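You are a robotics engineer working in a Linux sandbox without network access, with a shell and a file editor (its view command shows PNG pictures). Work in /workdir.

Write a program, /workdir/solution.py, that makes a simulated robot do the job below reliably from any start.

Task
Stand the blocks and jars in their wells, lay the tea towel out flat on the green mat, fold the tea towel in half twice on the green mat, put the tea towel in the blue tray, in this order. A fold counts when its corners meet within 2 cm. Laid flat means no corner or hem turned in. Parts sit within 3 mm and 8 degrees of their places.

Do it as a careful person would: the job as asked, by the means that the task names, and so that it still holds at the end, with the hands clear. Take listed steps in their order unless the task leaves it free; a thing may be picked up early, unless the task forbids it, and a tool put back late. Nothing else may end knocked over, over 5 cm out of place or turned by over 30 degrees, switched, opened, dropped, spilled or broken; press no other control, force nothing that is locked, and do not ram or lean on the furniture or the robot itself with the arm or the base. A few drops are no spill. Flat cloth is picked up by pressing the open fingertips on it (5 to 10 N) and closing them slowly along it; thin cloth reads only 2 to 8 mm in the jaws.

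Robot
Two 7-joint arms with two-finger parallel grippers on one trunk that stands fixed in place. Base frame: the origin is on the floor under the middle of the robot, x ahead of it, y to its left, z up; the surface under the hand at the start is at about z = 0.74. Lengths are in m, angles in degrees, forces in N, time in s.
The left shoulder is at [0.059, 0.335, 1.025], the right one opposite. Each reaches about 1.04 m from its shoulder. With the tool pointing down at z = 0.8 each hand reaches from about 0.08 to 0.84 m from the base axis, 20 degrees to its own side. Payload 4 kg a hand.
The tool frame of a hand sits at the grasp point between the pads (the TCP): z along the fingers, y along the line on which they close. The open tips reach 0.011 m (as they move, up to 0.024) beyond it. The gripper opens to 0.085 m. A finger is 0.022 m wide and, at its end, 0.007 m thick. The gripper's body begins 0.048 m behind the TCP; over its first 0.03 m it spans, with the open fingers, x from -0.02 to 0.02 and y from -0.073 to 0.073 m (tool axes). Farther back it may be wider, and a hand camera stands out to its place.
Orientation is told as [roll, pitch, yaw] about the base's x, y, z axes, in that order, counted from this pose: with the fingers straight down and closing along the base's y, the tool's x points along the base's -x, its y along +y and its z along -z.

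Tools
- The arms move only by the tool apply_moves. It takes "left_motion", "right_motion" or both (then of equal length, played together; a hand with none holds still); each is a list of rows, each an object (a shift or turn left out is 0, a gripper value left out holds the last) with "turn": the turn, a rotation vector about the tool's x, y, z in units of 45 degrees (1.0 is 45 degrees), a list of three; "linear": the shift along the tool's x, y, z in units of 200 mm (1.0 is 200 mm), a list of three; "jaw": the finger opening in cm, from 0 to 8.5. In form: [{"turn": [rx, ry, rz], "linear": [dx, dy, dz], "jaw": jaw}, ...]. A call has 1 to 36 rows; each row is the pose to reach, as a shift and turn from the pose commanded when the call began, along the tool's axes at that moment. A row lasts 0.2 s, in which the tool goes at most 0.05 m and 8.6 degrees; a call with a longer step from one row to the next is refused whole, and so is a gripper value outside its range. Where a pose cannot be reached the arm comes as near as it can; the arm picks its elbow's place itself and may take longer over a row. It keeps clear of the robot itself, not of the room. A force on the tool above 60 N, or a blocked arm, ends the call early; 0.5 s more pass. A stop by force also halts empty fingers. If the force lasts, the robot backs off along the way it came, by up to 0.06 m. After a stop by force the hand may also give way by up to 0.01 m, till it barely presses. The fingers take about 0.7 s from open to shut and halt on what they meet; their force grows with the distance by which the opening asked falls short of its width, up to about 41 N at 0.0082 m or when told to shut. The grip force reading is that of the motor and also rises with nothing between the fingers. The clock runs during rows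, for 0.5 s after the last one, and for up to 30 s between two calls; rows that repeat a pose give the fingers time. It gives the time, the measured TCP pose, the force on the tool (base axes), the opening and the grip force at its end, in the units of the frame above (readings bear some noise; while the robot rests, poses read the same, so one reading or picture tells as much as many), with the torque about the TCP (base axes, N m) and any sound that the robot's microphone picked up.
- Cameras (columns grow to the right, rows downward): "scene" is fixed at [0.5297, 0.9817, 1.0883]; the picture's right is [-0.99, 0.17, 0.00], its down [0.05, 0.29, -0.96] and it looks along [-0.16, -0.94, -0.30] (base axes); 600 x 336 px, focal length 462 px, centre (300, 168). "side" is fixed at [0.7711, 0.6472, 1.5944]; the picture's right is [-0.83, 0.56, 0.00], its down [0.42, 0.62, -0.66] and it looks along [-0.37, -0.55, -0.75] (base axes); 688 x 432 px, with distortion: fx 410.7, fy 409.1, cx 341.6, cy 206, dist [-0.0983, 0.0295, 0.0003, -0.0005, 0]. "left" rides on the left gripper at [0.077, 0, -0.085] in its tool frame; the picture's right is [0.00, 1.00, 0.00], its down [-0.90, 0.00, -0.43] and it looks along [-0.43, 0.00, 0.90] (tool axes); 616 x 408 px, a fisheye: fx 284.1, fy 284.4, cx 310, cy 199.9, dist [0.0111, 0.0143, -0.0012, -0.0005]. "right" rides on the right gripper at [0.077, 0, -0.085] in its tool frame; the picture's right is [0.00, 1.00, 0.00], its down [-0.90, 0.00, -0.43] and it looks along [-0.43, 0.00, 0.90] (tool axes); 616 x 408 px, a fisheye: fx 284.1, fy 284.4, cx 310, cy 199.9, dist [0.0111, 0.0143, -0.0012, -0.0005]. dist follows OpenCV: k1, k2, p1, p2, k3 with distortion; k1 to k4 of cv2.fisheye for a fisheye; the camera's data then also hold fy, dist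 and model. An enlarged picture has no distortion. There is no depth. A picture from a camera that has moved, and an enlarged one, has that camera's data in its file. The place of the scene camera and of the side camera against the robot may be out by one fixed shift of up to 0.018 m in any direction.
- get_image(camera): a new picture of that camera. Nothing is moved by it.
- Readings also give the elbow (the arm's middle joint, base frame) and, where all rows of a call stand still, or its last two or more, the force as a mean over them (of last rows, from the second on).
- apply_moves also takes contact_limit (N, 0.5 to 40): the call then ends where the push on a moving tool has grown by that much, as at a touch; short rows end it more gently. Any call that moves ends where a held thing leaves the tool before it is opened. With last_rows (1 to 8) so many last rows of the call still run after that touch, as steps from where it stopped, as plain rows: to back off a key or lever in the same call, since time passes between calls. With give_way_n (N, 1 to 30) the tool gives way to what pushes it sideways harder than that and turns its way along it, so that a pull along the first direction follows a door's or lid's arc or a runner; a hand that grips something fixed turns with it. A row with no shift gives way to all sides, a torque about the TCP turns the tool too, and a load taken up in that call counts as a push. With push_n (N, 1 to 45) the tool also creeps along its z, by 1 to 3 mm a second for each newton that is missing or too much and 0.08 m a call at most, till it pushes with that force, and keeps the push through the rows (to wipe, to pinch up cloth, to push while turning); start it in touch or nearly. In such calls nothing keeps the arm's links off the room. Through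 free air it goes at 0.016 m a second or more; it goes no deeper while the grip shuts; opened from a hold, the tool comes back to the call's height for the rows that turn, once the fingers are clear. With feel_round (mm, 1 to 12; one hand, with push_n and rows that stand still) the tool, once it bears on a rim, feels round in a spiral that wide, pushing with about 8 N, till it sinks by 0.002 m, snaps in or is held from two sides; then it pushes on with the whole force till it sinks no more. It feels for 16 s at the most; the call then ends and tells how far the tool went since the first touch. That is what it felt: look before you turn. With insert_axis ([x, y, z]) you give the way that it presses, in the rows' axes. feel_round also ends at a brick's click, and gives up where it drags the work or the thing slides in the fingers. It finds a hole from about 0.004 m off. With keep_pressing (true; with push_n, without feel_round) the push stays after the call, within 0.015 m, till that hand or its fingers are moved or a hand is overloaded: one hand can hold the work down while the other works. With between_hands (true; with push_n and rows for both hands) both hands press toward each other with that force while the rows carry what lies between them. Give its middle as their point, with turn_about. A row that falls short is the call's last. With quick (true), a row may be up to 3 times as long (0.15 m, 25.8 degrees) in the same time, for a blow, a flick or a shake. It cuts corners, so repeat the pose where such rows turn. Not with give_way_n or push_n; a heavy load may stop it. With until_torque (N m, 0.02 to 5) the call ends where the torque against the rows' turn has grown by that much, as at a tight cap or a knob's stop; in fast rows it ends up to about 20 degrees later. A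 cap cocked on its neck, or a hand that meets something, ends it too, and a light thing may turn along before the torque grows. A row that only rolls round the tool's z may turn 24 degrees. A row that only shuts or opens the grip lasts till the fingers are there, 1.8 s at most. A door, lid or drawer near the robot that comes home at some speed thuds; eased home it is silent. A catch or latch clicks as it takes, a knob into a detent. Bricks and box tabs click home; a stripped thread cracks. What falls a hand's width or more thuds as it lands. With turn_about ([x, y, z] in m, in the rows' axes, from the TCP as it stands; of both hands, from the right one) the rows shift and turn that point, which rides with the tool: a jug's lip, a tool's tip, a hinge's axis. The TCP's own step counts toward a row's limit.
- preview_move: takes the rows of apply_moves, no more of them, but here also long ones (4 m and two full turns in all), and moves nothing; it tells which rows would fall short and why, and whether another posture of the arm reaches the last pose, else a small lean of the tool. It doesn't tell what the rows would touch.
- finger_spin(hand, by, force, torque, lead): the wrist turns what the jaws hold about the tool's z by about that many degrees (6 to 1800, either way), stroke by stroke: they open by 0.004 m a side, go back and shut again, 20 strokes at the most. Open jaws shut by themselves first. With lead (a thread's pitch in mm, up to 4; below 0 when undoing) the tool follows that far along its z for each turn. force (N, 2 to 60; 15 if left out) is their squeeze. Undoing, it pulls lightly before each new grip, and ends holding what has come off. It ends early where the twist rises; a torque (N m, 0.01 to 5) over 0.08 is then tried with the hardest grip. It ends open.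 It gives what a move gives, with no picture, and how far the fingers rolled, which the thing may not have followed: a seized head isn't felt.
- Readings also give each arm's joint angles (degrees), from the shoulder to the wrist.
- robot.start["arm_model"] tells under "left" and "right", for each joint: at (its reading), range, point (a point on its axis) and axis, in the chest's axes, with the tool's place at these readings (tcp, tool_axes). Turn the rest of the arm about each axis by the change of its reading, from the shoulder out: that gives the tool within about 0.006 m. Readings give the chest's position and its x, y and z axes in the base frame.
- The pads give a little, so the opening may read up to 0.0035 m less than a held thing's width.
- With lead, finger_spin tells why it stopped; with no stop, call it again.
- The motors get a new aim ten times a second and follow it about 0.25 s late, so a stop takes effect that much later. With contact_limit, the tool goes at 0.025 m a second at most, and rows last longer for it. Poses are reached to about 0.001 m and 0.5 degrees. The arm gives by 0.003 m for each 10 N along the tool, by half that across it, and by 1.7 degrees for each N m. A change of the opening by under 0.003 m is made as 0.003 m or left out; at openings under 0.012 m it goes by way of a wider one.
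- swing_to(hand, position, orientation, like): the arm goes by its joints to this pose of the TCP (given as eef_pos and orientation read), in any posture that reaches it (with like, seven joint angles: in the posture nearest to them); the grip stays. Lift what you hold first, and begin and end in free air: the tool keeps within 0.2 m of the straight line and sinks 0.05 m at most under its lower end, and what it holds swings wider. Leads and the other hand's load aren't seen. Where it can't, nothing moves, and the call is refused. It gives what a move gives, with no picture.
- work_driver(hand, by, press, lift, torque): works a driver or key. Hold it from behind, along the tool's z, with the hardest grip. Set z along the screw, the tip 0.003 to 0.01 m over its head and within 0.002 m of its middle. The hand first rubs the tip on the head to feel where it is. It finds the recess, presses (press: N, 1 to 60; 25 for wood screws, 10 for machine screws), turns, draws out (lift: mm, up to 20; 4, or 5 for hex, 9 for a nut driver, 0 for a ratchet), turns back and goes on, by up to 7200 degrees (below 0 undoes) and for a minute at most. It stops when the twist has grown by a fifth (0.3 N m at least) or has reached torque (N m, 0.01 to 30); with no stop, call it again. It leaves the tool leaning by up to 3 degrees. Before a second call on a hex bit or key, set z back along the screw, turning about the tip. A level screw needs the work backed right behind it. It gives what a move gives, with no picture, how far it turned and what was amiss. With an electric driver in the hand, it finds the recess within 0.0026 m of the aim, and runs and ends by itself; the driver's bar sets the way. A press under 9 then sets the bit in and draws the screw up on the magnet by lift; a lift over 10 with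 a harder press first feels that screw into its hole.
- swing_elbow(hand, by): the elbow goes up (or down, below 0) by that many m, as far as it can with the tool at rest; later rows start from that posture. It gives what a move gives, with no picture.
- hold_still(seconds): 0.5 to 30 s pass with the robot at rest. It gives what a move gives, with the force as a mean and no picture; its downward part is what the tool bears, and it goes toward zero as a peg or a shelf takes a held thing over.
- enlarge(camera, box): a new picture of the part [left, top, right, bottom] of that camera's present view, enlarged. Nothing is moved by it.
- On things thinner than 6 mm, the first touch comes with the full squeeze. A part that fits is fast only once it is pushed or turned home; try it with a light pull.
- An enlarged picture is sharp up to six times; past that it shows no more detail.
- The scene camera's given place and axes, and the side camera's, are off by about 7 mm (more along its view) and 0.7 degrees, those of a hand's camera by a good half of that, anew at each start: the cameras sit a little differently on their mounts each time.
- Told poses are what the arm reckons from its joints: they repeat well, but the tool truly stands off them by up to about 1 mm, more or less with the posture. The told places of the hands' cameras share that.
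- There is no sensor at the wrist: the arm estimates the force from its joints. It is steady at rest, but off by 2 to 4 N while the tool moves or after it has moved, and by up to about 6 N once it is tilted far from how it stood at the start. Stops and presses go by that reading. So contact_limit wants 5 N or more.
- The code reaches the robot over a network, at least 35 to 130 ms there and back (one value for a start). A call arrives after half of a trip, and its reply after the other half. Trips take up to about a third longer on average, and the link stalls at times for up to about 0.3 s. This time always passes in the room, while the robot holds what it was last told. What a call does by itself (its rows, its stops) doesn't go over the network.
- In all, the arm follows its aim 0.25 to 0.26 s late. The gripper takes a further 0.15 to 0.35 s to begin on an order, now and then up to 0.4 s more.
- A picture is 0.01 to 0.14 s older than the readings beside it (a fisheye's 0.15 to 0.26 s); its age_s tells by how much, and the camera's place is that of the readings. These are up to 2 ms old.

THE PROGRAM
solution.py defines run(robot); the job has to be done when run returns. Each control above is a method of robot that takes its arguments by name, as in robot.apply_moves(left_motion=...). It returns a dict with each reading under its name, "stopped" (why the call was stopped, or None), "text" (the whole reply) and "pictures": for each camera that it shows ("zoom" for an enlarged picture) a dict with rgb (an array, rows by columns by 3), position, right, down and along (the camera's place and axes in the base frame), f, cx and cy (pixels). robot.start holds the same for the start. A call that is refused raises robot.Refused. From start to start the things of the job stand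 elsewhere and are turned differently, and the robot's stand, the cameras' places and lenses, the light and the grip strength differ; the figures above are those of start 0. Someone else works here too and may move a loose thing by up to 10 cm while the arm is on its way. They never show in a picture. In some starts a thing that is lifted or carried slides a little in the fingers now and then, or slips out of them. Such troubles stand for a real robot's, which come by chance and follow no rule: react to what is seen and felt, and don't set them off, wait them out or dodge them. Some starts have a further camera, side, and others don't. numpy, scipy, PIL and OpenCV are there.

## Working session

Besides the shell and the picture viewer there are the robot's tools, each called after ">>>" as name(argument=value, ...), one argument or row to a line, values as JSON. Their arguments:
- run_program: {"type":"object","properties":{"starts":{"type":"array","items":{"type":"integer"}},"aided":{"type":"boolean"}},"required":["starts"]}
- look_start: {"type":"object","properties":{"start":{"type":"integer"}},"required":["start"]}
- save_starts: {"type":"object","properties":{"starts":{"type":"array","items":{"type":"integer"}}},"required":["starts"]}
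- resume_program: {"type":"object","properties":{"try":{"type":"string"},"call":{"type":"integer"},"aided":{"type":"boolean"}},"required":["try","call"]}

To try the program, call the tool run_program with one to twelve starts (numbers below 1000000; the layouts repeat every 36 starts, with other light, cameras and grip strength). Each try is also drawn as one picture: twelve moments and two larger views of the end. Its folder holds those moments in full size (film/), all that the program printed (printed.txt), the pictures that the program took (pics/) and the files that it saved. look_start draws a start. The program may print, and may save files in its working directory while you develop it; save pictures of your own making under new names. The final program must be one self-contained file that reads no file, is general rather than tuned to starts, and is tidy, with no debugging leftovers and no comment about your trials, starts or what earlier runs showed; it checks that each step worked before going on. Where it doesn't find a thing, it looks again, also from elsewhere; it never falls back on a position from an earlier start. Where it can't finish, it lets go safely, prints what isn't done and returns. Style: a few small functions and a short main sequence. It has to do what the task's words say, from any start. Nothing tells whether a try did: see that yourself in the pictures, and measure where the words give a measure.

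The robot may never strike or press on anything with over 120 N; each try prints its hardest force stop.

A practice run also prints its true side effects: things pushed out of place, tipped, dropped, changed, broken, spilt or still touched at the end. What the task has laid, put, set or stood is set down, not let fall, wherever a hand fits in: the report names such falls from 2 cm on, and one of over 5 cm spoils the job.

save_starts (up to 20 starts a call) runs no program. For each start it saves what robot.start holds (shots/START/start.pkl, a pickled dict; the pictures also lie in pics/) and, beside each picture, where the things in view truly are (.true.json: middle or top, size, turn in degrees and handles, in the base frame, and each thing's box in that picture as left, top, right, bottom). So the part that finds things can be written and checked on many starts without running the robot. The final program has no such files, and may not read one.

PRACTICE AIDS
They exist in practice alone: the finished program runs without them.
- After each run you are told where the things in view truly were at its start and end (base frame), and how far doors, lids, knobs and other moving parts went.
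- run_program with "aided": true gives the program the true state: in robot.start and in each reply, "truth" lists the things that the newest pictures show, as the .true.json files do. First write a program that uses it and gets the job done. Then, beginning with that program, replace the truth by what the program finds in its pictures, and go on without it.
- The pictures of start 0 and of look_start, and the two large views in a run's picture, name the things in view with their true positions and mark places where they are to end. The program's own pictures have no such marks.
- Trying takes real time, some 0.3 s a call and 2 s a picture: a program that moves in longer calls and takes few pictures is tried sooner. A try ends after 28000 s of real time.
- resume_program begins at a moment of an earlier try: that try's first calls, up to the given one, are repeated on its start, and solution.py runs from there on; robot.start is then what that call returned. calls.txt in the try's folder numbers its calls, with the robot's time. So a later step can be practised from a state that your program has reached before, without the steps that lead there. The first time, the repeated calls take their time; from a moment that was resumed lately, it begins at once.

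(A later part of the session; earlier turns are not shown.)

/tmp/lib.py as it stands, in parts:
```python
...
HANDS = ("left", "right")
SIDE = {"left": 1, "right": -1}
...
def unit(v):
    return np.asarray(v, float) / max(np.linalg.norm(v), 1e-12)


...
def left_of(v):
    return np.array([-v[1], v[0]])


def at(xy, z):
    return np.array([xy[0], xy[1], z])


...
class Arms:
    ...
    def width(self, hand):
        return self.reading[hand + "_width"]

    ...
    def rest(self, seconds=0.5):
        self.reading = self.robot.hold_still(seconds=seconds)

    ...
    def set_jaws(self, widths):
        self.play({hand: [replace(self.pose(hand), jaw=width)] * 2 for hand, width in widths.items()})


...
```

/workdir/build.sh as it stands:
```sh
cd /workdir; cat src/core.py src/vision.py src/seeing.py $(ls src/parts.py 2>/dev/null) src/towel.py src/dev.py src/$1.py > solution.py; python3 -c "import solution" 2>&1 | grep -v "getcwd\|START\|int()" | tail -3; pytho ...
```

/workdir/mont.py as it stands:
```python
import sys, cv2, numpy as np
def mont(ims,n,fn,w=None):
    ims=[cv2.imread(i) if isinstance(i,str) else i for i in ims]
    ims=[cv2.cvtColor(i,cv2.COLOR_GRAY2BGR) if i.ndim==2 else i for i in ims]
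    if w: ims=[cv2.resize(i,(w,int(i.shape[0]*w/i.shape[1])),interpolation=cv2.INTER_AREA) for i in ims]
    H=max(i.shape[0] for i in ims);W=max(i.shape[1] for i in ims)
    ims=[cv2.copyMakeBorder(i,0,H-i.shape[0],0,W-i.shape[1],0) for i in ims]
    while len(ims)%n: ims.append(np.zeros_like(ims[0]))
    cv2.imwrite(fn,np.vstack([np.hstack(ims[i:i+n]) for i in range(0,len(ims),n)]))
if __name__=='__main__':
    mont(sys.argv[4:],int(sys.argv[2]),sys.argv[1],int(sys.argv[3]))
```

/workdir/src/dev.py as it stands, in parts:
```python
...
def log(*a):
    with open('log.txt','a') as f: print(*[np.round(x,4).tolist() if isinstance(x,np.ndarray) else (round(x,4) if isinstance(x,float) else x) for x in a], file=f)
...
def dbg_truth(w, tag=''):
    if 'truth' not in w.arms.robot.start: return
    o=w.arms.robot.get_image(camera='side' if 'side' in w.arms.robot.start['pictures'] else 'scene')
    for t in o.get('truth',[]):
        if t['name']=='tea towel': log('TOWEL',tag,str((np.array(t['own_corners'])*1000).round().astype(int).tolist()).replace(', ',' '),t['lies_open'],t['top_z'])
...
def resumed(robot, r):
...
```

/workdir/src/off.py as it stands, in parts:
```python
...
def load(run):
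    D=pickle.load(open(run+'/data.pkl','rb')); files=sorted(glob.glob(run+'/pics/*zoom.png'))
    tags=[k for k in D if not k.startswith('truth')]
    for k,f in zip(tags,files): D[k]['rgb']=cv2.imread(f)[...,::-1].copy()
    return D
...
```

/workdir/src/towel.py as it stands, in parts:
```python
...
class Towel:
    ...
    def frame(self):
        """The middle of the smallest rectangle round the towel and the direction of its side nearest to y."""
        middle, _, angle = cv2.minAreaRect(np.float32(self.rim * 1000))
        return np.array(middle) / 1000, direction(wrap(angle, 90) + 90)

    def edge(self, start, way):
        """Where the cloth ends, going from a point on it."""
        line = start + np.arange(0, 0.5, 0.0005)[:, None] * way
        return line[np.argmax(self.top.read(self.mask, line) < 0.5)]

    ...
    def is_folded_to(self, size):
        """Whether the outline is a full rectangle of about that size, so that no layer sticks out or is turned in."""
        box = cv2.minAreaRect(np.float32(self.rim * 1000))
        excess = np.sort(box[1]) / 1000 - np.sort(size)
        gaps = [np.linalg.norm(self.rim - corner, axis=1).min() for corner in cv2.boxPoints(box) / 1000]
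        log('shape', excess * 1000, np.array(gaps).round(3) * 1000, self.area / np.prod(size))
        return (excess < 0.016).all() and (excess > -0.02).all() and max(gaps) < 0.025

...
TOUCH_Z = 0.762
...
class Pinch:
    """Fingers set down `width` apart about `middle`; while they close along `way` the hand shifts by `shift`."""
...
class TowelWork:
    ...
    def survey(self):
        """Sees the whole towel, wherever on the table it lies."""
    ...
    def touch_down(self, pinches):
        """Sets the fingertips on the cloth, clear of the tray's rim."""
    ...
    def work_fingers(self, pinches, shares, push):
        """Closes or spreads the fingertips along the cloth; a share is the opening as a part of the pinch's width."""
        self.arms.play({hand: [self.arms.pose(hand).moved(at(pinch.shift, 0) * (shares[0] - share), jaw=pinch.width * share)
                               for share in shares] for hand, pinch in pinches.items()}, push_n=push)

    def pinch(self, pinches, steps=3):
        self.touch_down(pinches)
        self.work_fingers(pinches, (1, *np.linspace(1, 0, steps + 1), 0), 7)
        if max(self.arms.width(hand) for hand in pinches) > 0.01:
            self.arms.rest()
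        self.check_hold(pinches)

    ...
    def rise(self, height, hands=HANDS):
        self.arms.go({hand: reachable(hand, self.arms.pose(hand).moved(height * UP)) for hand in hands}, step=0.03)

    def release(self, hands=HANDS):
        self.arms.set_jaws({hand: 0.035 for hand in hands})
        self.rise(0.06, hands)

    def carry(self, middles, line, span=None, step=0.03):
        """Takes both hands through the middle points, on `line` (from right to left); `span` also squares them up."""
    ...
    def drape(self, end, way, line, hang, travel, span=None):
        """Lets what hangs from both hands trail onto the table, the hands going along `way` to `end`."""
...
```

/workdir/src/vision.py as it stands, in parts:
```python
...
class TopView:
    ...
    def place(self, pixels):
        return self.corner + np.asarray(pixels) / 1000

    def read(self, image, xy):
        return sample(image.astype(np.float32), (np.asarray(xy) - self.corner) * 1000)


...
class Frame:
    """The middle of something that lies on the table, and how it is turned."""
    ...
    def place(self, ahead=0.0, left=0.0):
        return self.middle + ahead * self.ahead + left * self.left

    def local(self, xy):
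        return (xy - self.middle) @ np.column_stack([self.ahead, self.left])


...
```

View /workdir/v/m.png

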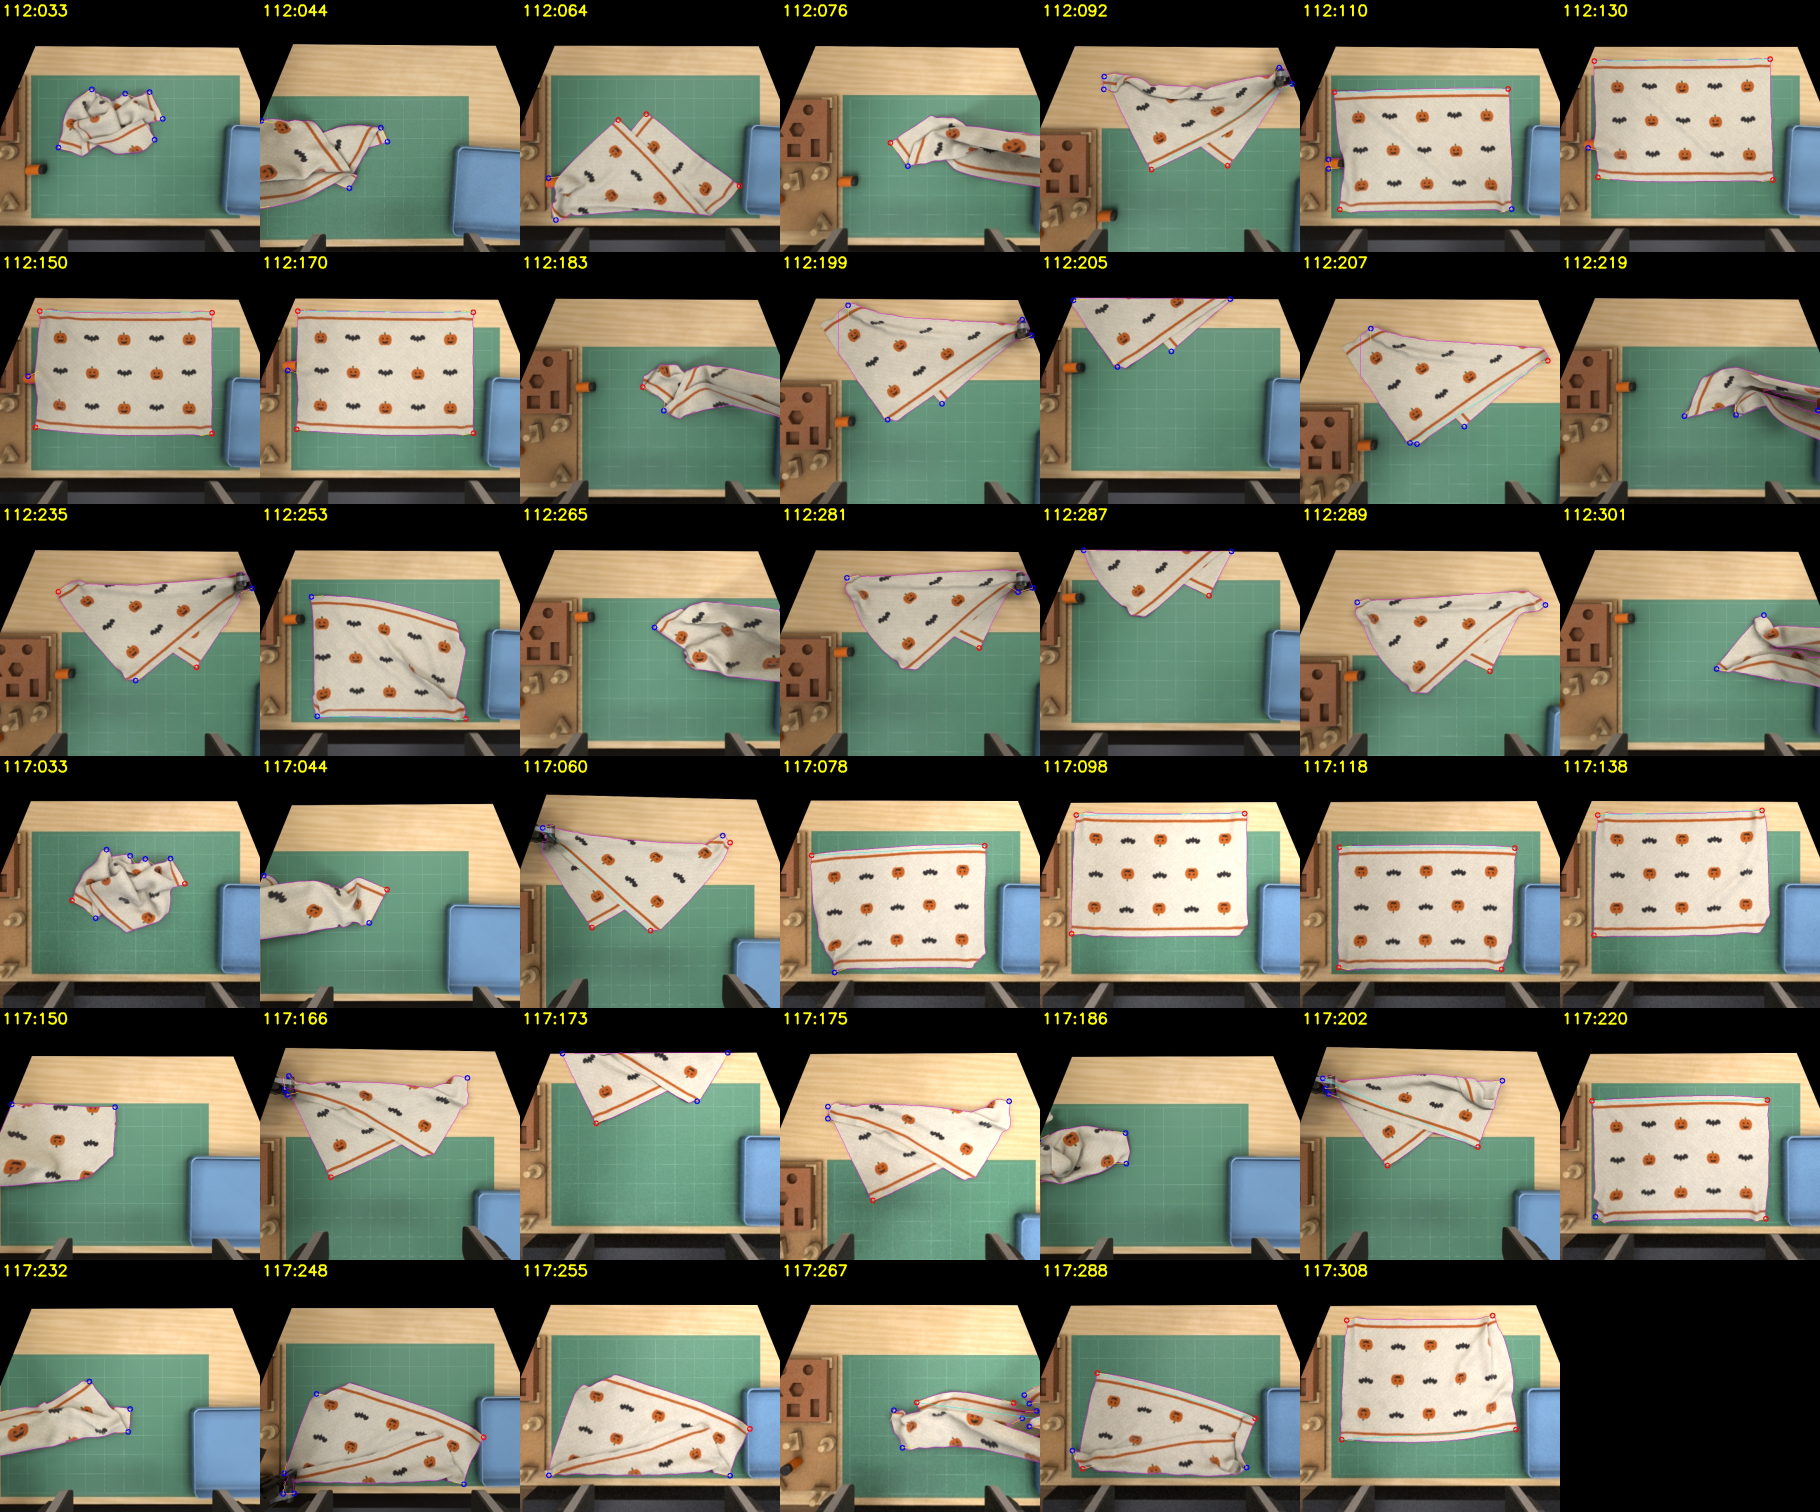

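```bash
cd /workdir; grep -v "^#" runs/028_start117/log.txt | sed -n 8,30p | cut -c1-170; python3 - <<'EOF'
import glob,cv2,numpy as np
from mont import mont
ims=[]
for s,ns in ((117,(78,98,118,138,220)),(137,None),(130,None)):
    fs=sorted(glob.glob(f'runs/028_start{s}/t*.jpg'))
    fs=[f for f in fs if int(f[-7:-4]) in ns] if ns else (fs[-5:] if s==137 else fs[-6:-1])
    for f in fs:
        i=cv2.imread(f)[100:620,30:660].copy(); cv2.putText(i,f'{s}:{f[-7:-4]}',(5,30),0,1.0,(0,255,255),2); ims.append(i)
mont(ims,5,'v/m.png',390)
EOF
```

```text
SEE 44 area 0.28 tips [0.0, 0.11, 1.04, -0.63] motifs 3 hems [] cut
TOWEL [[489 61 741] [519 396 750] [435 363 974] [417 287 744]] 0.23 1.032 | 01 336 23 242 12 241 30 237
taut 0.4728
SEE 60 area 0.56 tips [1.15, 0.04, 0.03, 0.79, 0.94] motifs 9 hems [] 
TOWEL [[698 -88 741] [478 269 744] [677 387 758] [480 109 741]] 0.58 0.762 | 01 419 23 341 12 231 30 293
taut 0.3059
== pull
SEE 78 area 0.93 tips [0.45, 1.15, 1.15] motifs 15 hems [(58, 379), (11, 447)] 
TOWEL [[550 -58 741] [526 390 741] [251 292 741] [270 -28 741]] 0.92 0.769 | 01 448 23 320 12 291 30 281
taut 0.3641
== lay
SEE 98 area 0.99 tips [1.15, 0.91, 1.13] motifs 15 hems [(13, 439), (14, 434)] 
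TOWEL [[632 -57 741] [632 377 741] [322 390 741] [340 -46 741]] 1.0 0.752 | 01 434 23 436 12 310 30 292
taut 0.3538
== lay
SEE 118 area 0.99 tips [1.11, 1.12, 1.15, 1.15] motifs 15 hems [(27, 423), (9, 451)] 
TOWEL [[545 -83 741] [547 370 741] [236 372 741] [258 -37 747]] 1.0 0.754 | 01 453 23 409 12 311 30 290
taut 0.3628
== lay
SEE 138 area 0.98 tips [1.15, 1.02, 1.15] motifs 15 hems [(13, 440), (20, 425)] 
TOWEL [[640 -48 741] [631 374 741] [319 384 741] [351 -38 741]] 0.97 0.755 | 01 422 23 423 12 312 30 289
SEE 150 area 0.39 tips [0.16, -0.12, 0.0] motifs 7 hems [] cut
TOWEL [[518 93 744] [434 382 758] [440 366 1004] [428 205 743]] 0.33 1.031 | 01 301 23 306 12 246 30 143
```

View /workdir/v/m.png

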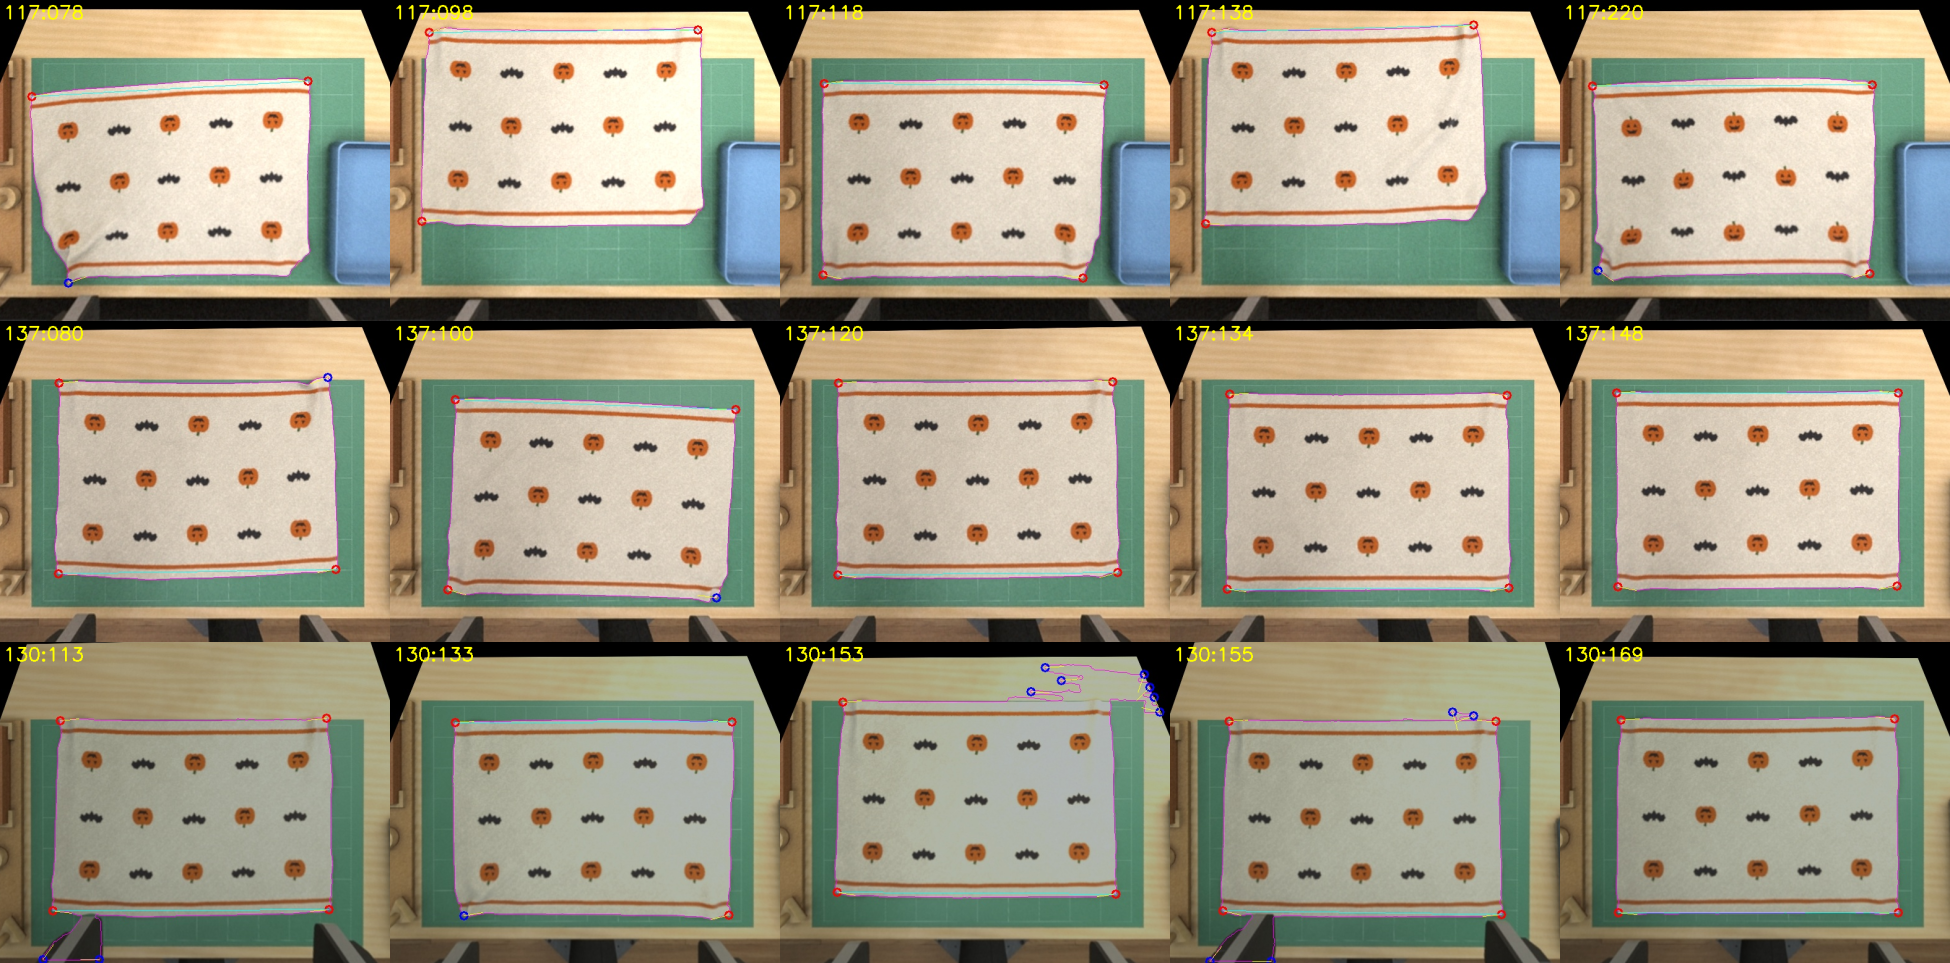

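```bash
cd /workdir; grep -l "fold2 aims" runs/*/log.txt | tail -30 | while read f; do echo "$f: $(grep -A14 'fold2 aims' $f | grep '^#' | grep -m1 'g4[0-9]\|g3[0-9]' | grep -o 'w0.0[0-9]* g[0-9]*' | tr '\n' ' ') $(grep -A30 'fold2 aims' $f | grep -m1 TOWEL | cut -c1-120)"; done; grep -B9 -A3 "^widths" runs/028_start143/log.txt | cut -c1-250; f=$(grep -l "fold2 aims" runs/*/log.txt | tail -1); grep -A10 "fold2 aims" $f | cut -c1-250
```

```text
runs/021_start49/log.txt: w0.0056 g24 w0.0036 g37  TOWEL [[527 185 742] [513 190 741] [528 192 746] [530 186 746]] 0.26 0.765 | 01 14 23 6 12 15 30 5
shape [7.0, 12.9999] [10.0, 3.0, 3.0, 2.0] 1.0444
== FOLD1
# 155 swing_to 5s 335.6 l [0.4007 0.2425 0.8999] [0.1 0.2 -90.1] F[1.3 -0.9 -0.2] w0.0847 g0 e[0.18 0.3 1.43]  
# 156 mv 1s 336.7 l [0.4008 0.2423 0.8209] [-0.1 -0.2 -90.1] F[-0.6 0.6 0.4] w0.0548 g0 e[0.25 0.29 1.4]  
# 157 swing_to 7s 344.9 r [0.4014 0.0443 0.9003] [0.0 0.3 90.3] F[-0.3 -0.1 1.4] w0.0356 g0 e[0.22 -0.15 1.37]  
# 158 mv 1s 346.0 r [0.4007 0.0451 0.8205] [-0.1 -0.2 89.9] F[-1.0 -0.6 1.7] w0.0557 g0 e[0.25 -0.13 1.34]  
# 159 mv 2s 347.2 l [0.4008 0.2424 0.7706] [-0.4 0.3 -89.6] F[1.2 0.4 0.7] w0.0548 g0 e[0.29 0.27 1.37] | r [0.401 0.0446 0.7709] [0.1 0.0 89.9] F[0.0 0.0 1.1] w0.0557 g0 e[0.26 -0.11 1.32]  
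# 160 mv 7s 348.2 l [0.4016 0.2425 0.7621] [0.1 -0.3 -90.1] F[0.4 0.8 2.8] w0.0552 g0 e[0.3 0.27 1.37] | r [0.4012 0.0449 0.7618] [0.0 -0.1 89.9] F[-1.3 0.3 5.2] w0.0557 g0 e[0.27 -0.1 1.31]  
# 161 mv 69s 355.9 l [0.4027 0.2418 0.766] [0.3 -0.5 -90.2] F[2.2 -0.5 7.3] w0.0040 g32 e[0.29 0.28 1.37] | r [0.4013 0.0462 0.7662] [-0.1 -0.1 90.1] F[-0.4 0.4 7.7] w0.0029 g5 e[0.27 -0.11 1.32]  
widths 0.004 0.0029
# 162 mv 26s 357.8 l [0.4011 0.2416 0.9341] [0.0 -0.4 -90.2] F[1.7 0.1 -0.4] w0.0035 g32 e[0.16 0.31 1.43] | r [0.4006 0.0445 0.9331] [0.0 0.0 90.1] F[0.3 0.3 0.3] w0.0029 g6 e[0.21 -0.16 1.38]  
# 163 mv 27s 360.1 l [0.5227 0.1197 0.9093] [0.2 0.1 -90.3] F[1.2 0.6 0.3] w0.0035 g32 e[0.27 0.23 1.37] | r [0.5229 -0.0785 0.9088] [0.1 0.0 90.1] F[-0.8 0.4 0.6] w0.0029 g6 e[0.28 -0.21 1.36]  
# 164 hold_still 14s 361.3   
fold2 aims [0.4998, 0.1577] [0.4958, -0.0388] [[0.5834, -0.0507], [0.3999, -0.0486], [0.4969, -0.047], [0.5877, 0.0287], [0.4105, 0.0303], [0.4946, 0.03], [0.5007, 0.1148], [0.5854, 0.1136], [0.4067, 0.1153]]
# 195 swing_to 7s 409.4 l [0.4998 0.1573 0.9] [-0.2 0.0 -90.5] F[1.4 0.1 1.5] w0.0852 g0 e[0.26 0.25 1.39]  
# 196 mv 2s 410.9 l [0.5002 0.1585 0.8222] [0.0 -0.1 -90.5] F[0.4 0.3 2.7] w0.0548 g0 e[0.3 0.24 1.36]  
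# 197 swing_to 9s 418.4 r [0.4957 -0.0387 0.8997] [0.2 0.1 89.6] F[-0.2 0.7 -1.3] w0.0352 g0 e[0.27 -0.19 1.36]  
# 198 mv 2s 419.9 r [0.4958 -0.0391 0.8224] [0.0 -0.1 89.1] F[0.7 0.6 -0.3] w0.0552 g0 e[0.3 -0.17 1.34]  
# 199 mv 2s 420.9 l [0.4994 0.1573 0.7715] [-0.1 -0.1 -90.6] F[1.6 -1.3 2.6] w0.0552 g0 e[0.33 0.23 1.33] | r [0.4967 -0.0378 0.7722] [-0.2 -0.2 89.6] F[-0.8 0.8 -0.4] w0.0556 g0 e[0.32 -0.16 1.31]  
# 200 mv 5s 422.3 l [0.5003 0.1576 0.7632] [0.2 0.3 -90.5] F[0.3 -1.1 5.7] w0.0552 g0 e[0.33 0.22 1.33] | r [0.4955 -0.04 0.762] [0.1 0.3 89.6] F[-1.4 1.3 0.2] w0.0556 g0 e[0.32 -0.16 1.31]  
# 201 mv 20s 426.5 l [0.5007 0.1571 0.767] [0.5 0.0 -90.7] F[-1.3 -2.5 7.5] w0.0056 g24 e[0.33 0.22 1.33] | r [0.4975 -0.0382 0.766] [-0.5 -0.1 89.5] F[-0.4 1.0 8.3] w0.0036 g37 e[0.32 -0.16 1.31]  
# 202 mv 9s 428.3 l [0.5011 0.1567 0.9361] [0.3 0.1 -90.8] F[2.9 -0.1 1.1] w0.0052 g23 e[0.24 0.26 1.4] | r [0.4971 -0.039 0.9311] [0.1 0.1 89.5] F[-0.5 0.8 -2.1] w0.0036 g36 e[0.26 -0.19 1.37]  
# 203 mv 9s 429.9 l [0.6228 0.1691 0.9096] [0.1 0.2 -89.5] F[-0.2 -1.9 0.6] w0.0052 g22 e[0.34 0.25 1.33] | r [0.6226 -0.0285 0.9092] [0.1 0.1 90.6] F[-1.3 0.9 -0.5] w0.0036 g37 e[0.35 -0.17 1.28]  
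# 204 hold_still 4s 431.0   
```

```bash
cd /workdir; python3 - <<'EOF'
import glob,cv2,numpy as np
from mont import mont
ims=[]
for k in (-2,-1):
  for s in (109,115,125,139,140,141,143):
    f=sorted(glob.glob(f'runs/028_start{s}/t*.jpg'))[k]
    i=cv2.imread(f)[150:620,130:560].copy(); cv2.putText(i,f'{s}:{f[-7:-4]}',(5,30),0,1.0,(0,255,255),2); ims.append(i)
mont(ims,7,'v/m.png',280)
EOF
```

```text
(no output)
```

View /workdir/v/m.png

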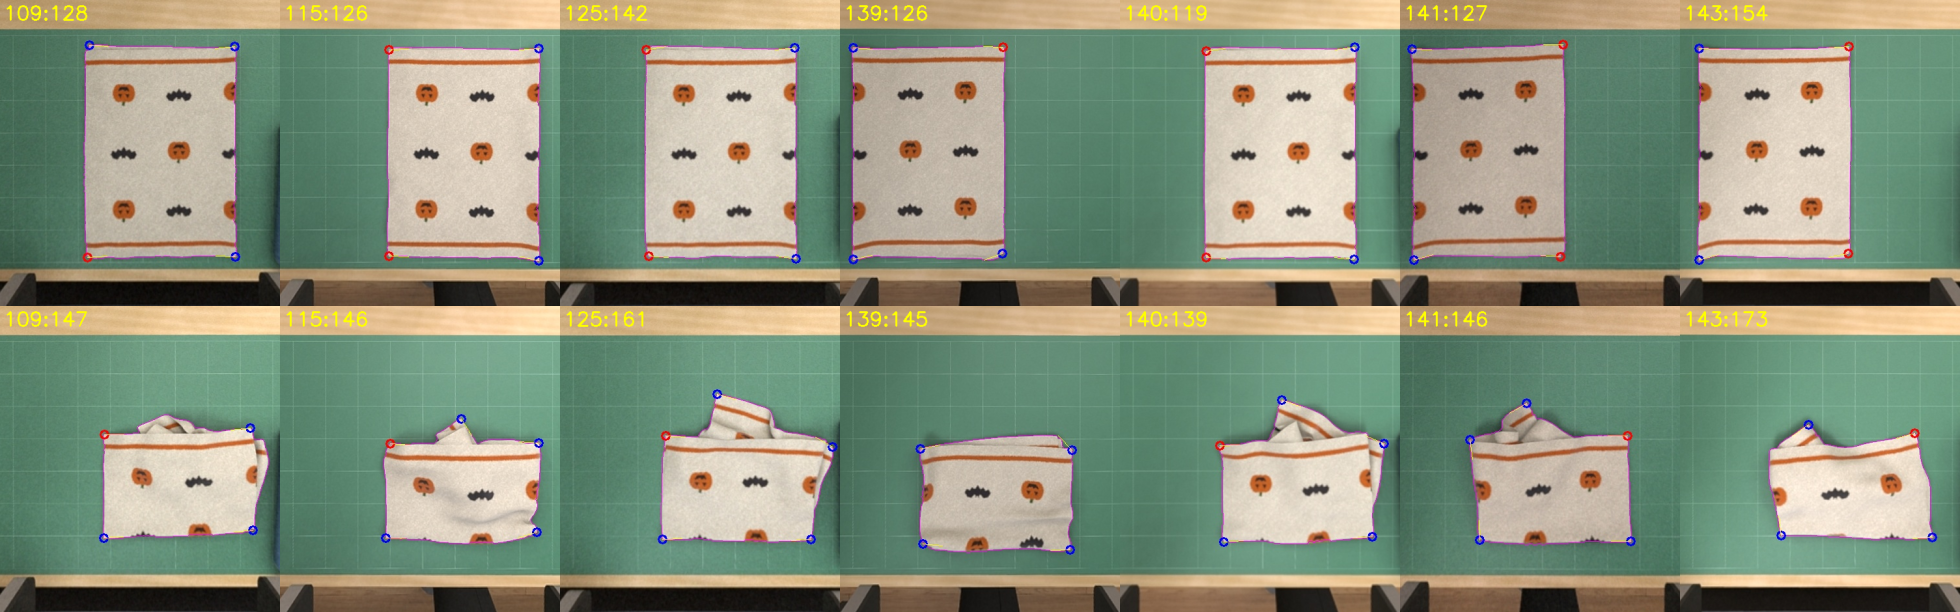

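```bash
cd /workdir; ls runs | awk -F_ '{print $1}' | sort | uniq -c | tail -12 | tr '\n' ' '; echo; for r in runs/02[1-4]_*; do echo "--- $r"; grep -v "^#" $r/log.txt | tail -12 | cut -c1-190; done | tail -70; sed -n 508,560p src/towel_v1.py.bak
```

```text
      4 017       8 018       8 019       4 020      12 021       1 022       1 023       1 024       1 025      12 026       1 027      12 028 

--- runs/021_start81
TOWEL [[532 -71 745] [534 376 741] [223 380 748] [228 -69 741]] 0.98 0.749 | 01 447 23 449 12 311 30 304
== slide
SEE 160 area 1.01 tips [0.59, 1.15, 1.15, 1.15] motifs 15 hems [(3, 455), (7, 448)] 
TOWEL [[519 -75 745] [524 372 741] [208 379 746] [207 -77 741]] 1.0 0.748 | 01 447 23 456 12 316 30 312
== slide
Traceback (most recent call last):
  File "solution.py", line 1692, in run
    t=w.flatten(); log('== FLAT'); w.fold_across(t); t=w.survey(); log('== FOLD1'); w.fold_again(t); w.survey(); log('== FOLD2'); w.into_tray()
  File "solution.py", line 1525, in flatten
    raise Trouble("the towel does not lie flat")
<run_path>.Trouble: the towel does not lie flat

--- runs/021_start94
taut 0.4731 [-0.5, -3.5, 1.0] [-2.2, 4.8, -1.8]
SEE 206 area 0.45 tips [-1.5, -1.05, -0.26, -0.47, 1.15, 1.05, -1.48] motifs 5 hems [] 
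TOWEL [[482 263 750] [612 -89 741] [476 -215 755] [647 111 750]] 0.43 0.769 | 01 375 23 368 12 185 30 224
taut 0.3771 [-1.5, -1.3, 0.9] [-0.9, 2.6, 0.5]
== pull
Traceback (most recent call last):
  File "solution.py", line 1692, in run
    t=w.flatten(); log('== FLAT'); w.fold_across(t); t=w.survey(); log('== FOLD1'); w.fold_again(t); w.survey(); log('== FOLD2'); w.into_tray()
  File "solution.py", line 1525, in flatten
    raise Trouble("the towel does not lie flat")
<run_path>.Trouble: the towel does not lie flat

--- runs/021_start97
TOWEL [[706 -155 741] [705 296 742] [395 300 741] [393 -148 741]] 0.98 0.748 | 01 451 23 448 12 310 30 313
== slide
SEE 161 area 1.00 tips [1.15, 1.15, 1.15, 1.15] motifs 15 hems [(2, 454), (7, 449)] 
TOWEL [[663 -159 741] [663 293 742] [348 298 741] [346 -157 741]] 1.0 0.747 | 01 452 23 455 12 315 30 317
== slide
Traceback (most recent call last):
  File "solution.py", line 1692, in run
    t=w.flatten(); log('== FLAT'); w.fold_across(t); t=w.survey(); log('== FOLD1'); w.fold_again(t); w.survey(); log('== FOLD2'); w.into_tray()
  File "solution.py", line 1525, in flatten
    raise Trouble("the towel does not lie flat")
<run_path>.Trouble: the towel does not lie flat

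--- runs/022_start49
{'side': -1, 'tilt': 8, 'depth': 0.036, 'width': 0.045}
TRAY [0.4355, -0.2889] (212.7195587158203, 281.7406311035156) 2.5261
SEE 7 area 0.27 tips [-0.45, 0.09, 1.15, 0.5] motifs 4 hems [] 
TOWEL [[527 185 742] [513 190 741] [528 192 746] [530 186 746]] 0.26 0.765 | 01 14 23 6 12 15 30 5
TOWEL pinched [[529 190 742] [514 194 741] [526 197 745] [532 190 747]] 0.24 0.769
TOWEL lifted [[394 183 769] [387 181 773] [411 193 787] [400 183 772]] 0.07 0.929
TOWEL laid [[507 -181 745] [482 -178 745] [508 -168 746] [512 -181 748]] 0.24 0.777
TOWEL opened [[504 -181 745] [479 -178 745] [505 -168 746] [509 -182 749]] 0.25 0.781
TOWEL end [[505 -181 745] [479 -178 745] [505 -169 746] [509 -182 750]] 0.26 0.782
--- runs/023_start49
{'side': 1, 'tilt': 12, 'depth': 0.028, 'width': 0.04}
TRAY [0.4353, -0.2896] (212.7455596923828, 282.38787841796875) 2.5448
SEE 7 area 0.27 tips [-0.31, 0.13, 1.15, 0.5] motifs 3 hems [] 
TOWEL [[527 185 742] [513 190 741] [528 192 746] [530 186 746]] 0.26 0.765 | 01 14 23 6 12 15 30 5
TOWEL pinched [[510 184 742] [498 190 740] [505 182 757] [505 178 754]] 0.24 0.768
TOWEL lifted [[605 13 743] [615 49 741] [508 183 924] [508 180 923]] 0.16 0.932
TOWEL laid [[463 -354 745] [459 -332 745] [488 -181 765] [489 -185 763]] 0.22 0.787
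TOWEL opened [[467 -354 745] [461 -332 745] [512 -179 748] [506 -179 746]] 0.25 0.786
TOWEL end [[467 -354 745] [461 -332 745] [512 -179 748] [506 -179 746]] 0.25 0.786
--- runs/024_start49
{'side': 1, 'tilt': 8, 'depth': 0.036, 'width': 0.045}
TRAY [0.4355, -0.2894] (212.62281799316406, 282.0755920410156) 2.5638
SEE 7 area 0.27 tips [-0.3, 0.12, 1.15, 0.5] motifs 3 hems [] 
TOWEL [[527 185 742] [513 190 741] [528 192 746] [530 186 746]] 0.26 0.765 | 01 14 23 6 12 15 30 5
TOWEL pinched [[494 177 751] [509 188 742] [496 191 750] [495 182 744]] 0.23 0.772
TOWEL lifted [[495 178 920] [598 53 741] [497 192 918] [498 183 913]] 0.15 0.938
TOWEL laid [[479 -186 759] [471 -312 745] [481 -172 758] [481 -180 752]] 0.23 0.781
TOWEL opened [[495 -184 752] [476 -312 745] [505 -173 758] [506 -182 748]] 0.25 0.773
TOWEL end [[495 -184 752] [476 -312 745] [505 -173 758] [506 -182 748]] 0.25 0.773

    def into_tray(self):
        tray, line = self.find_tray()
        towel = self.survey()
        middle, along = towel.frame()
        inward = -left_of(along)
        pinches = {}
        for hand, outward, yaw in (("left", along, -90), ("right", -along, -270)):
            spot = towel.edge(towel.edge(middle, outward) - 0.02 * outward, -inward)
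            pinches[hand] = Pinch(spot + VAR['inset'] * inward, inward, yaw, width=0.05)
        self.pinch(pinches)
        dbg_truth(self,'tray pinch')
        self.rise(0.17)
        way = left_of(line)
        self.drape(tray + 0.055 * way, way, line, 0.15, 0.20)
        dbg_truth(self,'tray laid')
        self.work_fingers(pinches, (0, 0.33, 0.66, 1), 4)
        self.rise(0.08)
        park(self.arms, "right")
        self.eyes["left"].look(at(tray, TABLE_Z), -90, 0.33, 30, 25)
        dbg_truth(self,'end')
```

```bash
cd /workdir; python3 - <<'EOF'
import pickle,glob,json,re,numpy as np
d=pickle.load(open(sorted(glob.glob('shots/*/start.pkl'))[0],'rb'))
print([j['range'] for j in d['arm_model']['left']['joints']] if 'joints' in d['arm_model']['left'] else str(d['arm_model']['left'])[:900])
S=set()
for f in glob.glob('shots/*/*.true.json')+glob.glob('shots/*/pics/*.true.json'):
    T=json.load(open(f)); T=T if isinstance(T,list) else T.get('things',T)
    for t in T:
        if t['name']=='green mat': S.add((tuple(np.round(t.get('top') or t.get('centre'),3)[:2].tolist()),int(f.split('/')[1])%36))
from collections import defaultdict
D=defaultdict(list)
for k,v in sorted(S): D[k].append(v)
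print(dict(D))
EOF
cat > src/e12.py <<'EOF'
RUN=int(os.path.basename(os.getcwd())[:3])
START=int(os.getcwd().split('start')[-1])
TABLE={29:dict(m='mid',push=7,steps=16,w=0.055),30:dict(m='zig',d=0.024,wt=0.08,inn=0.0),31:dict(m='mid',push=15,steps=16,w=0.055),32:dict(m='zig',d=0.018,wt=0.065,inn=0.0)}
VAR=TABLE[RUN]
def mid(self,towel):
    middle, line = towel.frame(); near = left_of(line); pinches={}
    for hand, yaw in (("left", -90), ("right", -270)):
        spot = towel.edge(middle, SIDE[hand] * line) - 0.016 * SIDE[hand] * line
        spot = (towel.edge(spot, near) + towel.edge(spot, -near)) / 2 - 0.003 * near
        pinches[hand] = Pinch(spot, near, yaw, width=VAR['w'])
    self.touch_down(pinches)
    self.work_fingers(pinches, (1,1, *np.linspace(1, 0, VAR['steps'] + 1), 0), VAR['push'])
    log('widths', self.arms.width('left'), self.arms.width('right'))
    self.rise(0.17)
    end = self.mat.place(-0.11, np.clip(-self.mat.middle[1], -0.05, 0.05))
    self.drape(end, -self.mat.ahead, self.mat.left, 0.145, 0.23)
    self.release()
def zig(self,towel):
    line, pinches = towel.frame()[1], {}
    for hand, yaw in (("left", -135), ("right", -225)):
        inward = unit(left_of(line) - SIDE[hand] * line)
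        corner = towel.rim[np.argmin(towel.rim @ inward)]
        pinches[hand] = Pinch(corner + VAR['d'] * inward, left_of(inward), yaw, -SIDE[hand] * VAR['inn'] * line, VAR['wt'])
    self.pinch(pinches, 9)
    log('widths', self.arms.width('left'), self.arms.width('right')); dbg_truth(self,'pinched')
    for h in HANDS: cv2.imwrite('g_%s.jpg'%h,self.arms.robot.get_image(camera=h)['pictures'][h]['rgb'][...,::-1])
    hem=self.mat.place(np.clip(0.58-self.mat.middle[0],0,0.15),self.mat.local(towel.middle)[1]); A=self.mat.ahead
    P=lambda a,h: at(hem+a*A,TOUCH_Z+h)
    self.rise(0.1)
    self.carry([P(0.06,0.32)],self.mat.left); self.arms.rest(1.0); dbg_truth(self,'hang')
    self.carry(np.linspace(P(0.04,0.29),P(-0.23,0.11),6),self.mat.left,step=0.02); dbg_truth(self,'leg1')
    arc=[P(-0.17+0.152*np.sin(a),0.003+0.135*np.cos(a)) for a in np.radians(np.arange(0,91,15))]
    self.carry(arc[:4],self.mat.left,step=0.02); dbg_truth(self,'mid')
    for h in HANDS: cv2.imwrite('h_%s.jpg'%h,self.arms.robot.get_image(camera=h)['pictures'][h]['rgb'][...,::-1])
    self.carry(arc[4:],self.mat.left,step=0.015); dbg_truth(self,'down'); log('hem',hem)
    self.arms.set_jaws({h:0.05 for h in HANDS}); self.rise(0.06)
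def run(robot):
    log(VAR)
    try:
        arms,eyes,mat=resumed(robot,'028_start%d'%START)
        w=TowelWork.__new__(TowelWork); w.arms,w.eyes,w.mat,w.bed,w.square=arms,eyes,mat,mat,{}
        t=eval(re.search(r'TRAY (\[.*?\]) (\S+)',open('/workdir/runs/028_start%d/log.txt'%START).read()).expand(r'(\1,\2)')); w.tray=Frame(np.array(t[0]),t[1])
        towel=w.survey(); globals()[VAR['m']](w,towel); w.survey().is_folded_to((0.228,0.158))
    except Exception as e:
        import traceback; log(traceback.format_exc()[-700:])
import re
EOF
./build.sh e12; sed -n 152,155p runs/028_start143/calls.txt | cut -c1-150
```

```text
{'at': [-6.57, 19.93, 31.92, 74.83, -10.44, 88.1, -142.78], 'range': [[-175.0, 175.0], [-126.0, 126.0], [-175.0, 175.0], [2.0, 145.0], [-175.0, 175.0], [-117.0, 117.0], [-175.0, 175.0]], 'point': [[0.06, 0.33, -0.1284], [0.0594, 0.3353, 0.0], [0.1299, 0.3499, 0.1978], [0.2049, 0.3531, 0.3944], [0.3744, 0.4742, 0.3863], [0.4588, 0.5382, 0.3828], [0.459, 0.5379, 0.2154]], 'axis': [[0.0, 0.0, -1.0], [-0.1143, 0.9934, 0.0], [0.3386, 0.039, 0.9401], [-0.5909, 0.7863, 0.1802], [0.7953, 0.6053, -0.0332], [-0.6056, 0.7958, -0.0008], [0.0005, -0.0007, -1.0]], 'slides': [False, False, False, False, False, False, False], 'tcp': [0.459, 0.5378, 0.0733], 'tool_axes': [[-1.0, -0.0009, -0.0005], [-0.0009, 1.0, -0.0007], [0.0005, -0.0007, -1.0]]}
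{(0.403, 0.02): [4], (0.403, 0.07): [3, 35], (0.403, 0.12): [1, 9, 17, 23], (0.453, 0.02): [24], (0.453, 0.07): [5, 30], (0.453, 0.12): [12, 27], (0.453, 0.17): [28], (0.503, 0.02): [14, 31, 33], (0.503, 0.07): [0, 18, 19, 25], (0.503, 0.12): [6, 7, 11, 13, 32, 34], (0.503, 0.17): [16], (0.553, 0.02): [2, 15], (0.553, 0.07): [8, 10], (0.553, 0.12): [29], (0.553, 0.17): [20, 26], (0.603, 0.02): [22], (0.603, 0.17): [21]}
  File "<string>", line 1, in <module>
    import solution
  File "/workdir/solution.py", line 1791, in <module>
152 329.6 s swing_to
153 331.0 s apply_moves
154 331.2 s enlarge
155 335.6 s swing_to
```

>>> resume_program(
  try="028_start143",
  call=154,
  aided=true,
)

```text
start 143: the program ran to its end; ended at 390 s after 24 calls; force stops 0; side effects: none; picture: runs/029_start143/film.png
truly, at the start (base frame, m): round printing block middle [0.368, 0.385, 0.769], turned -90.0 degrees; square printing block middle [0.254, 0.523, 0.769], turned 44.0 degrees; oblong printing block middle [0.373, 0.445, 0.769], turned -82.0 degrees; three-sided printing block middle [0.26, 0.367, 0.769], turned -54.0 degrees; six-sided printing block middle [0.346, 0.531, 0.769], turned -37.0 degrees; ink jar middle [0.318, 0.445, 0.77], turned -90.0 degrees; ink jar middle [0.265, 0.445, 0.77], turned -90.0 degrees; tea towel middle [0.393, 0.086, 0.759], its own corners [[0.43, -0.038, 0.741], [0.459, 0.115, 0.741], [0.321, 0.17, 0.741], [0.36, -0.006, 0.744]], 27% lying open; green mat top [0.403, 0.07, 0.74], turned -90.0 degrees; linen tray top [0.337, -0.287, 0.744], turned -92.0 degrees; printing block holder middle [0.498, 0.445, 0.758], turned -90.0 degrees; printing set board middle [0.413, 0.445, 0.748], turned -90.0 degrees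; blue tray middle [0.337, -0.287, 0.755], turned -92.0 degrees
truly, at the end (base frame, m): round printing block middle [0.368, 0.385, 0.769], turned -90.0 degrees; square printing block middle [0.254, 0.523, 0.769], turned 44.0 degrees; oblong printing block middle [0.373, 0.445, 0.769], turned -82.0 degrees; three-sided printing block middle [0.26, 0.368, 0.769], turned -54.0 degrees; six-sided printing block middle [0.346, 0.531, 0.769], turned -37.0 degrees; ink jar middle [0.318, 0.445, 0.77], turned -90.0 degrees; ink jar middle [0.265, 0.445, 0.77], turned -90.0 degrees; tea towel middle [0.355, 0.017, 0.744], its own corners [[0.43, -0.089, 0.744], [0.436, -0.083, 0.742], [0.434, -0.094, 0.741], [0.415, -0.102, 0.743]], 27% lying open; green mat top [0.403, 0.07, 0.74], turned -90.0 degrees; linen tray top [0.337, -0.287, 0.744], turned -92.0 degrees; blue tray middle [0.337, -0.287, 0.755], turned -92.0 degrees
```

>>> resume_program(
  try="028_start143",
  call=154,
  aided=true,
)

```text
start 143: the program ran to its end; ended at 388 s after 35 calls; force stops 0; side effects: none; picture: runs/030_start143/film.png
truly, at the start (base frame, m): round printing block middle [0.368, 0.385, 0.769], turned -90.0 degrees; square printing block middle [0.254, 0.523, 0.769], turned 44.0 degrees; oblong printing block middle [0.373, 0.445, 0.769], turned -82.0 degrees; three-sided printing block middle [0.26, 0.367, 0.769], turned -54.0 degrees; six-sided printing block middle [0.346, 0.531, 0.769], turned -37.0 degrees; ink jar middle [0.318, 0.445, 0.77], turned -90.0 degrees; ink jar middle [0.265, 0.445, 0.77], turned -90.0 degrees; tea towel middle [0.393, 0.086, 0.759], its own corners [[0.43, -0.038, 0.741], [0.459, 0.115, 0.741], [0.321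, 0.17, 0.741], [0.36, -0.006, 0.744]], 27% lying open; green mat top [0.403, 0.07, 0.74], turned -90.0 degrees; linen tray top [0.337, -0.287, 0.744], turned -92.0 degrees; printing block holder middle [0.498, 0.445, 0.758], turned -90.0 degrees; printing set board middle [0.413, 0.445, 0.748], turned -90.0 degrees; blue tray middle [0.337, -0.287, 0.755], turned -92.0 degrees
truly, at the end (base frame, m): round printing block middle [0.368, 0.385, 0.769], turned -90.0 degrees; square printing block middle [0.254, 0.523, 0.769], turned 44.0 degrees; oblong printing block middle [0.373, 0.445, 0.769], turned -82.0 degrees; three-sided printing block middle [0.26, 0.368, 0.769], turned -54.0 degrees; six-sided printing block middle [0.346, 0.531, 0.769], turned -37.0 degrees; ink jar middle [0.318, 0.445, 0.77], turned -90.0 degrees; ink jar middle [0.265, 0.445, 0.77], turned -90.0 degrees; tea towel middle [0.46, 0.137, 0.747], its own corners [[0.545, 0.027, 0.748], [0.535, 0.043, 0.745], [0.527, 0.035, 0.741], [0.492, 0.018, 0.744]], 27% lying open; green mat top [0.403, 0.07, 0.74], turned -90.0 degrees; linen tray top [0.337, -0.287, 0.744], turned -92.0 degrees; blue tray middle [0.337, -0.287, 0.755], turned -92.0 degrees
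```

```bash
cd /workdir; for r in 029 030; do grep -v "^#" runs/${r}_*/log.txt | cut -c1-170; done; python3 - <<'EOF'
import glob,cv2,numpy as np
from mont import mont
ims=[cv2.imread(sorted(glob.glob(f'runs/{r}_*/t*.jpg'))[-1])[100:560,100:620] for r in ('029','030')]
ims+=[cv2.imread(f'runs/030_start143/{n}.jpg') for n in ('g_left','g_right','h_left','h_right')]
mont([cv2.resize(i,(616,int(616*i.shape[0]/i.shape[1])))[:408] for i in ims],3,'v/m.png',560)
EOF
```

```text
{'m': 'mid', 'push': 7, 'steps': 16, 'w': 0.055}
SEE 5 area 0.52 tips [1.1, 0.5, 0.5, 1.15] motifs 9 hems [] 
TOWEL [[561 30 741] [553 31 741] [236 36 741] [244 29 741]] 0.51 0.755 | 01 8 23 10 12 317 30 317
widths 0.0044 0.0068
SEE 24 area 0.28 tips [0.03, -0.13, 0.0, 0.5, 0.02] motifs 3 hems [] 
TOWEL [[430 -89 744] [436 -83 742] [434 -94 741] [415 -102 743]] 0.27 0.764 | 01 8 23 20 12 11 30 19
shape [14.7756, 14.2767] [2.0, 9.0, 16.0, 16.0] 1.104
{'m': 'zig', 'd': 0.024, 'wt': 0.08, 'inn': 0.0}
SEE 5 area 0.52 tips [0.9, 0.5, 0.5, 1.15] motifs 9 hems [] 
TOWEL [[561 30 741] [553 31 741] [236 36 741] [244 29 741]] 0.51 0.755 | 01 8 23 10 12 317 30 317
widths 0.002 0.0029
TOWEL pinched [[554 39 745] [544 50 741] [238 36 741] [251 28 741]] 0.46 0.768
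TOWEL hang [[625 38 1064] [615 50 1060] [603 44 773] [612 35 799]] 0.08 1.083
TOWEL leg1 [[332 37 854] [321 49 850] [529 37 741] [492 19 744]] 0.37 0.874
TOWEL mid [[500 37 842] [490 48 838] [529 37 741] [492 19 744]] 0.23 0.862
TOWEL down [[544 36 747] [533 48 743] [530 38 741] [492 18 744]] 0.25 0.773
hem [0.5526, 0.1448]
SEE 35 area 0.28 tips [0.0, 0.0, -0.56, -0.47] motifs 6 hems [] 
TOWEL [[545 27 748] [535 43 745] [527 35 741] [492 18 744]] 0.27 0.771 | 01 19 23 39 12 12 30 53
shape [19.2728, 16.7237] [10.0, 12.0, 12.0, 3.0] 1.126
```

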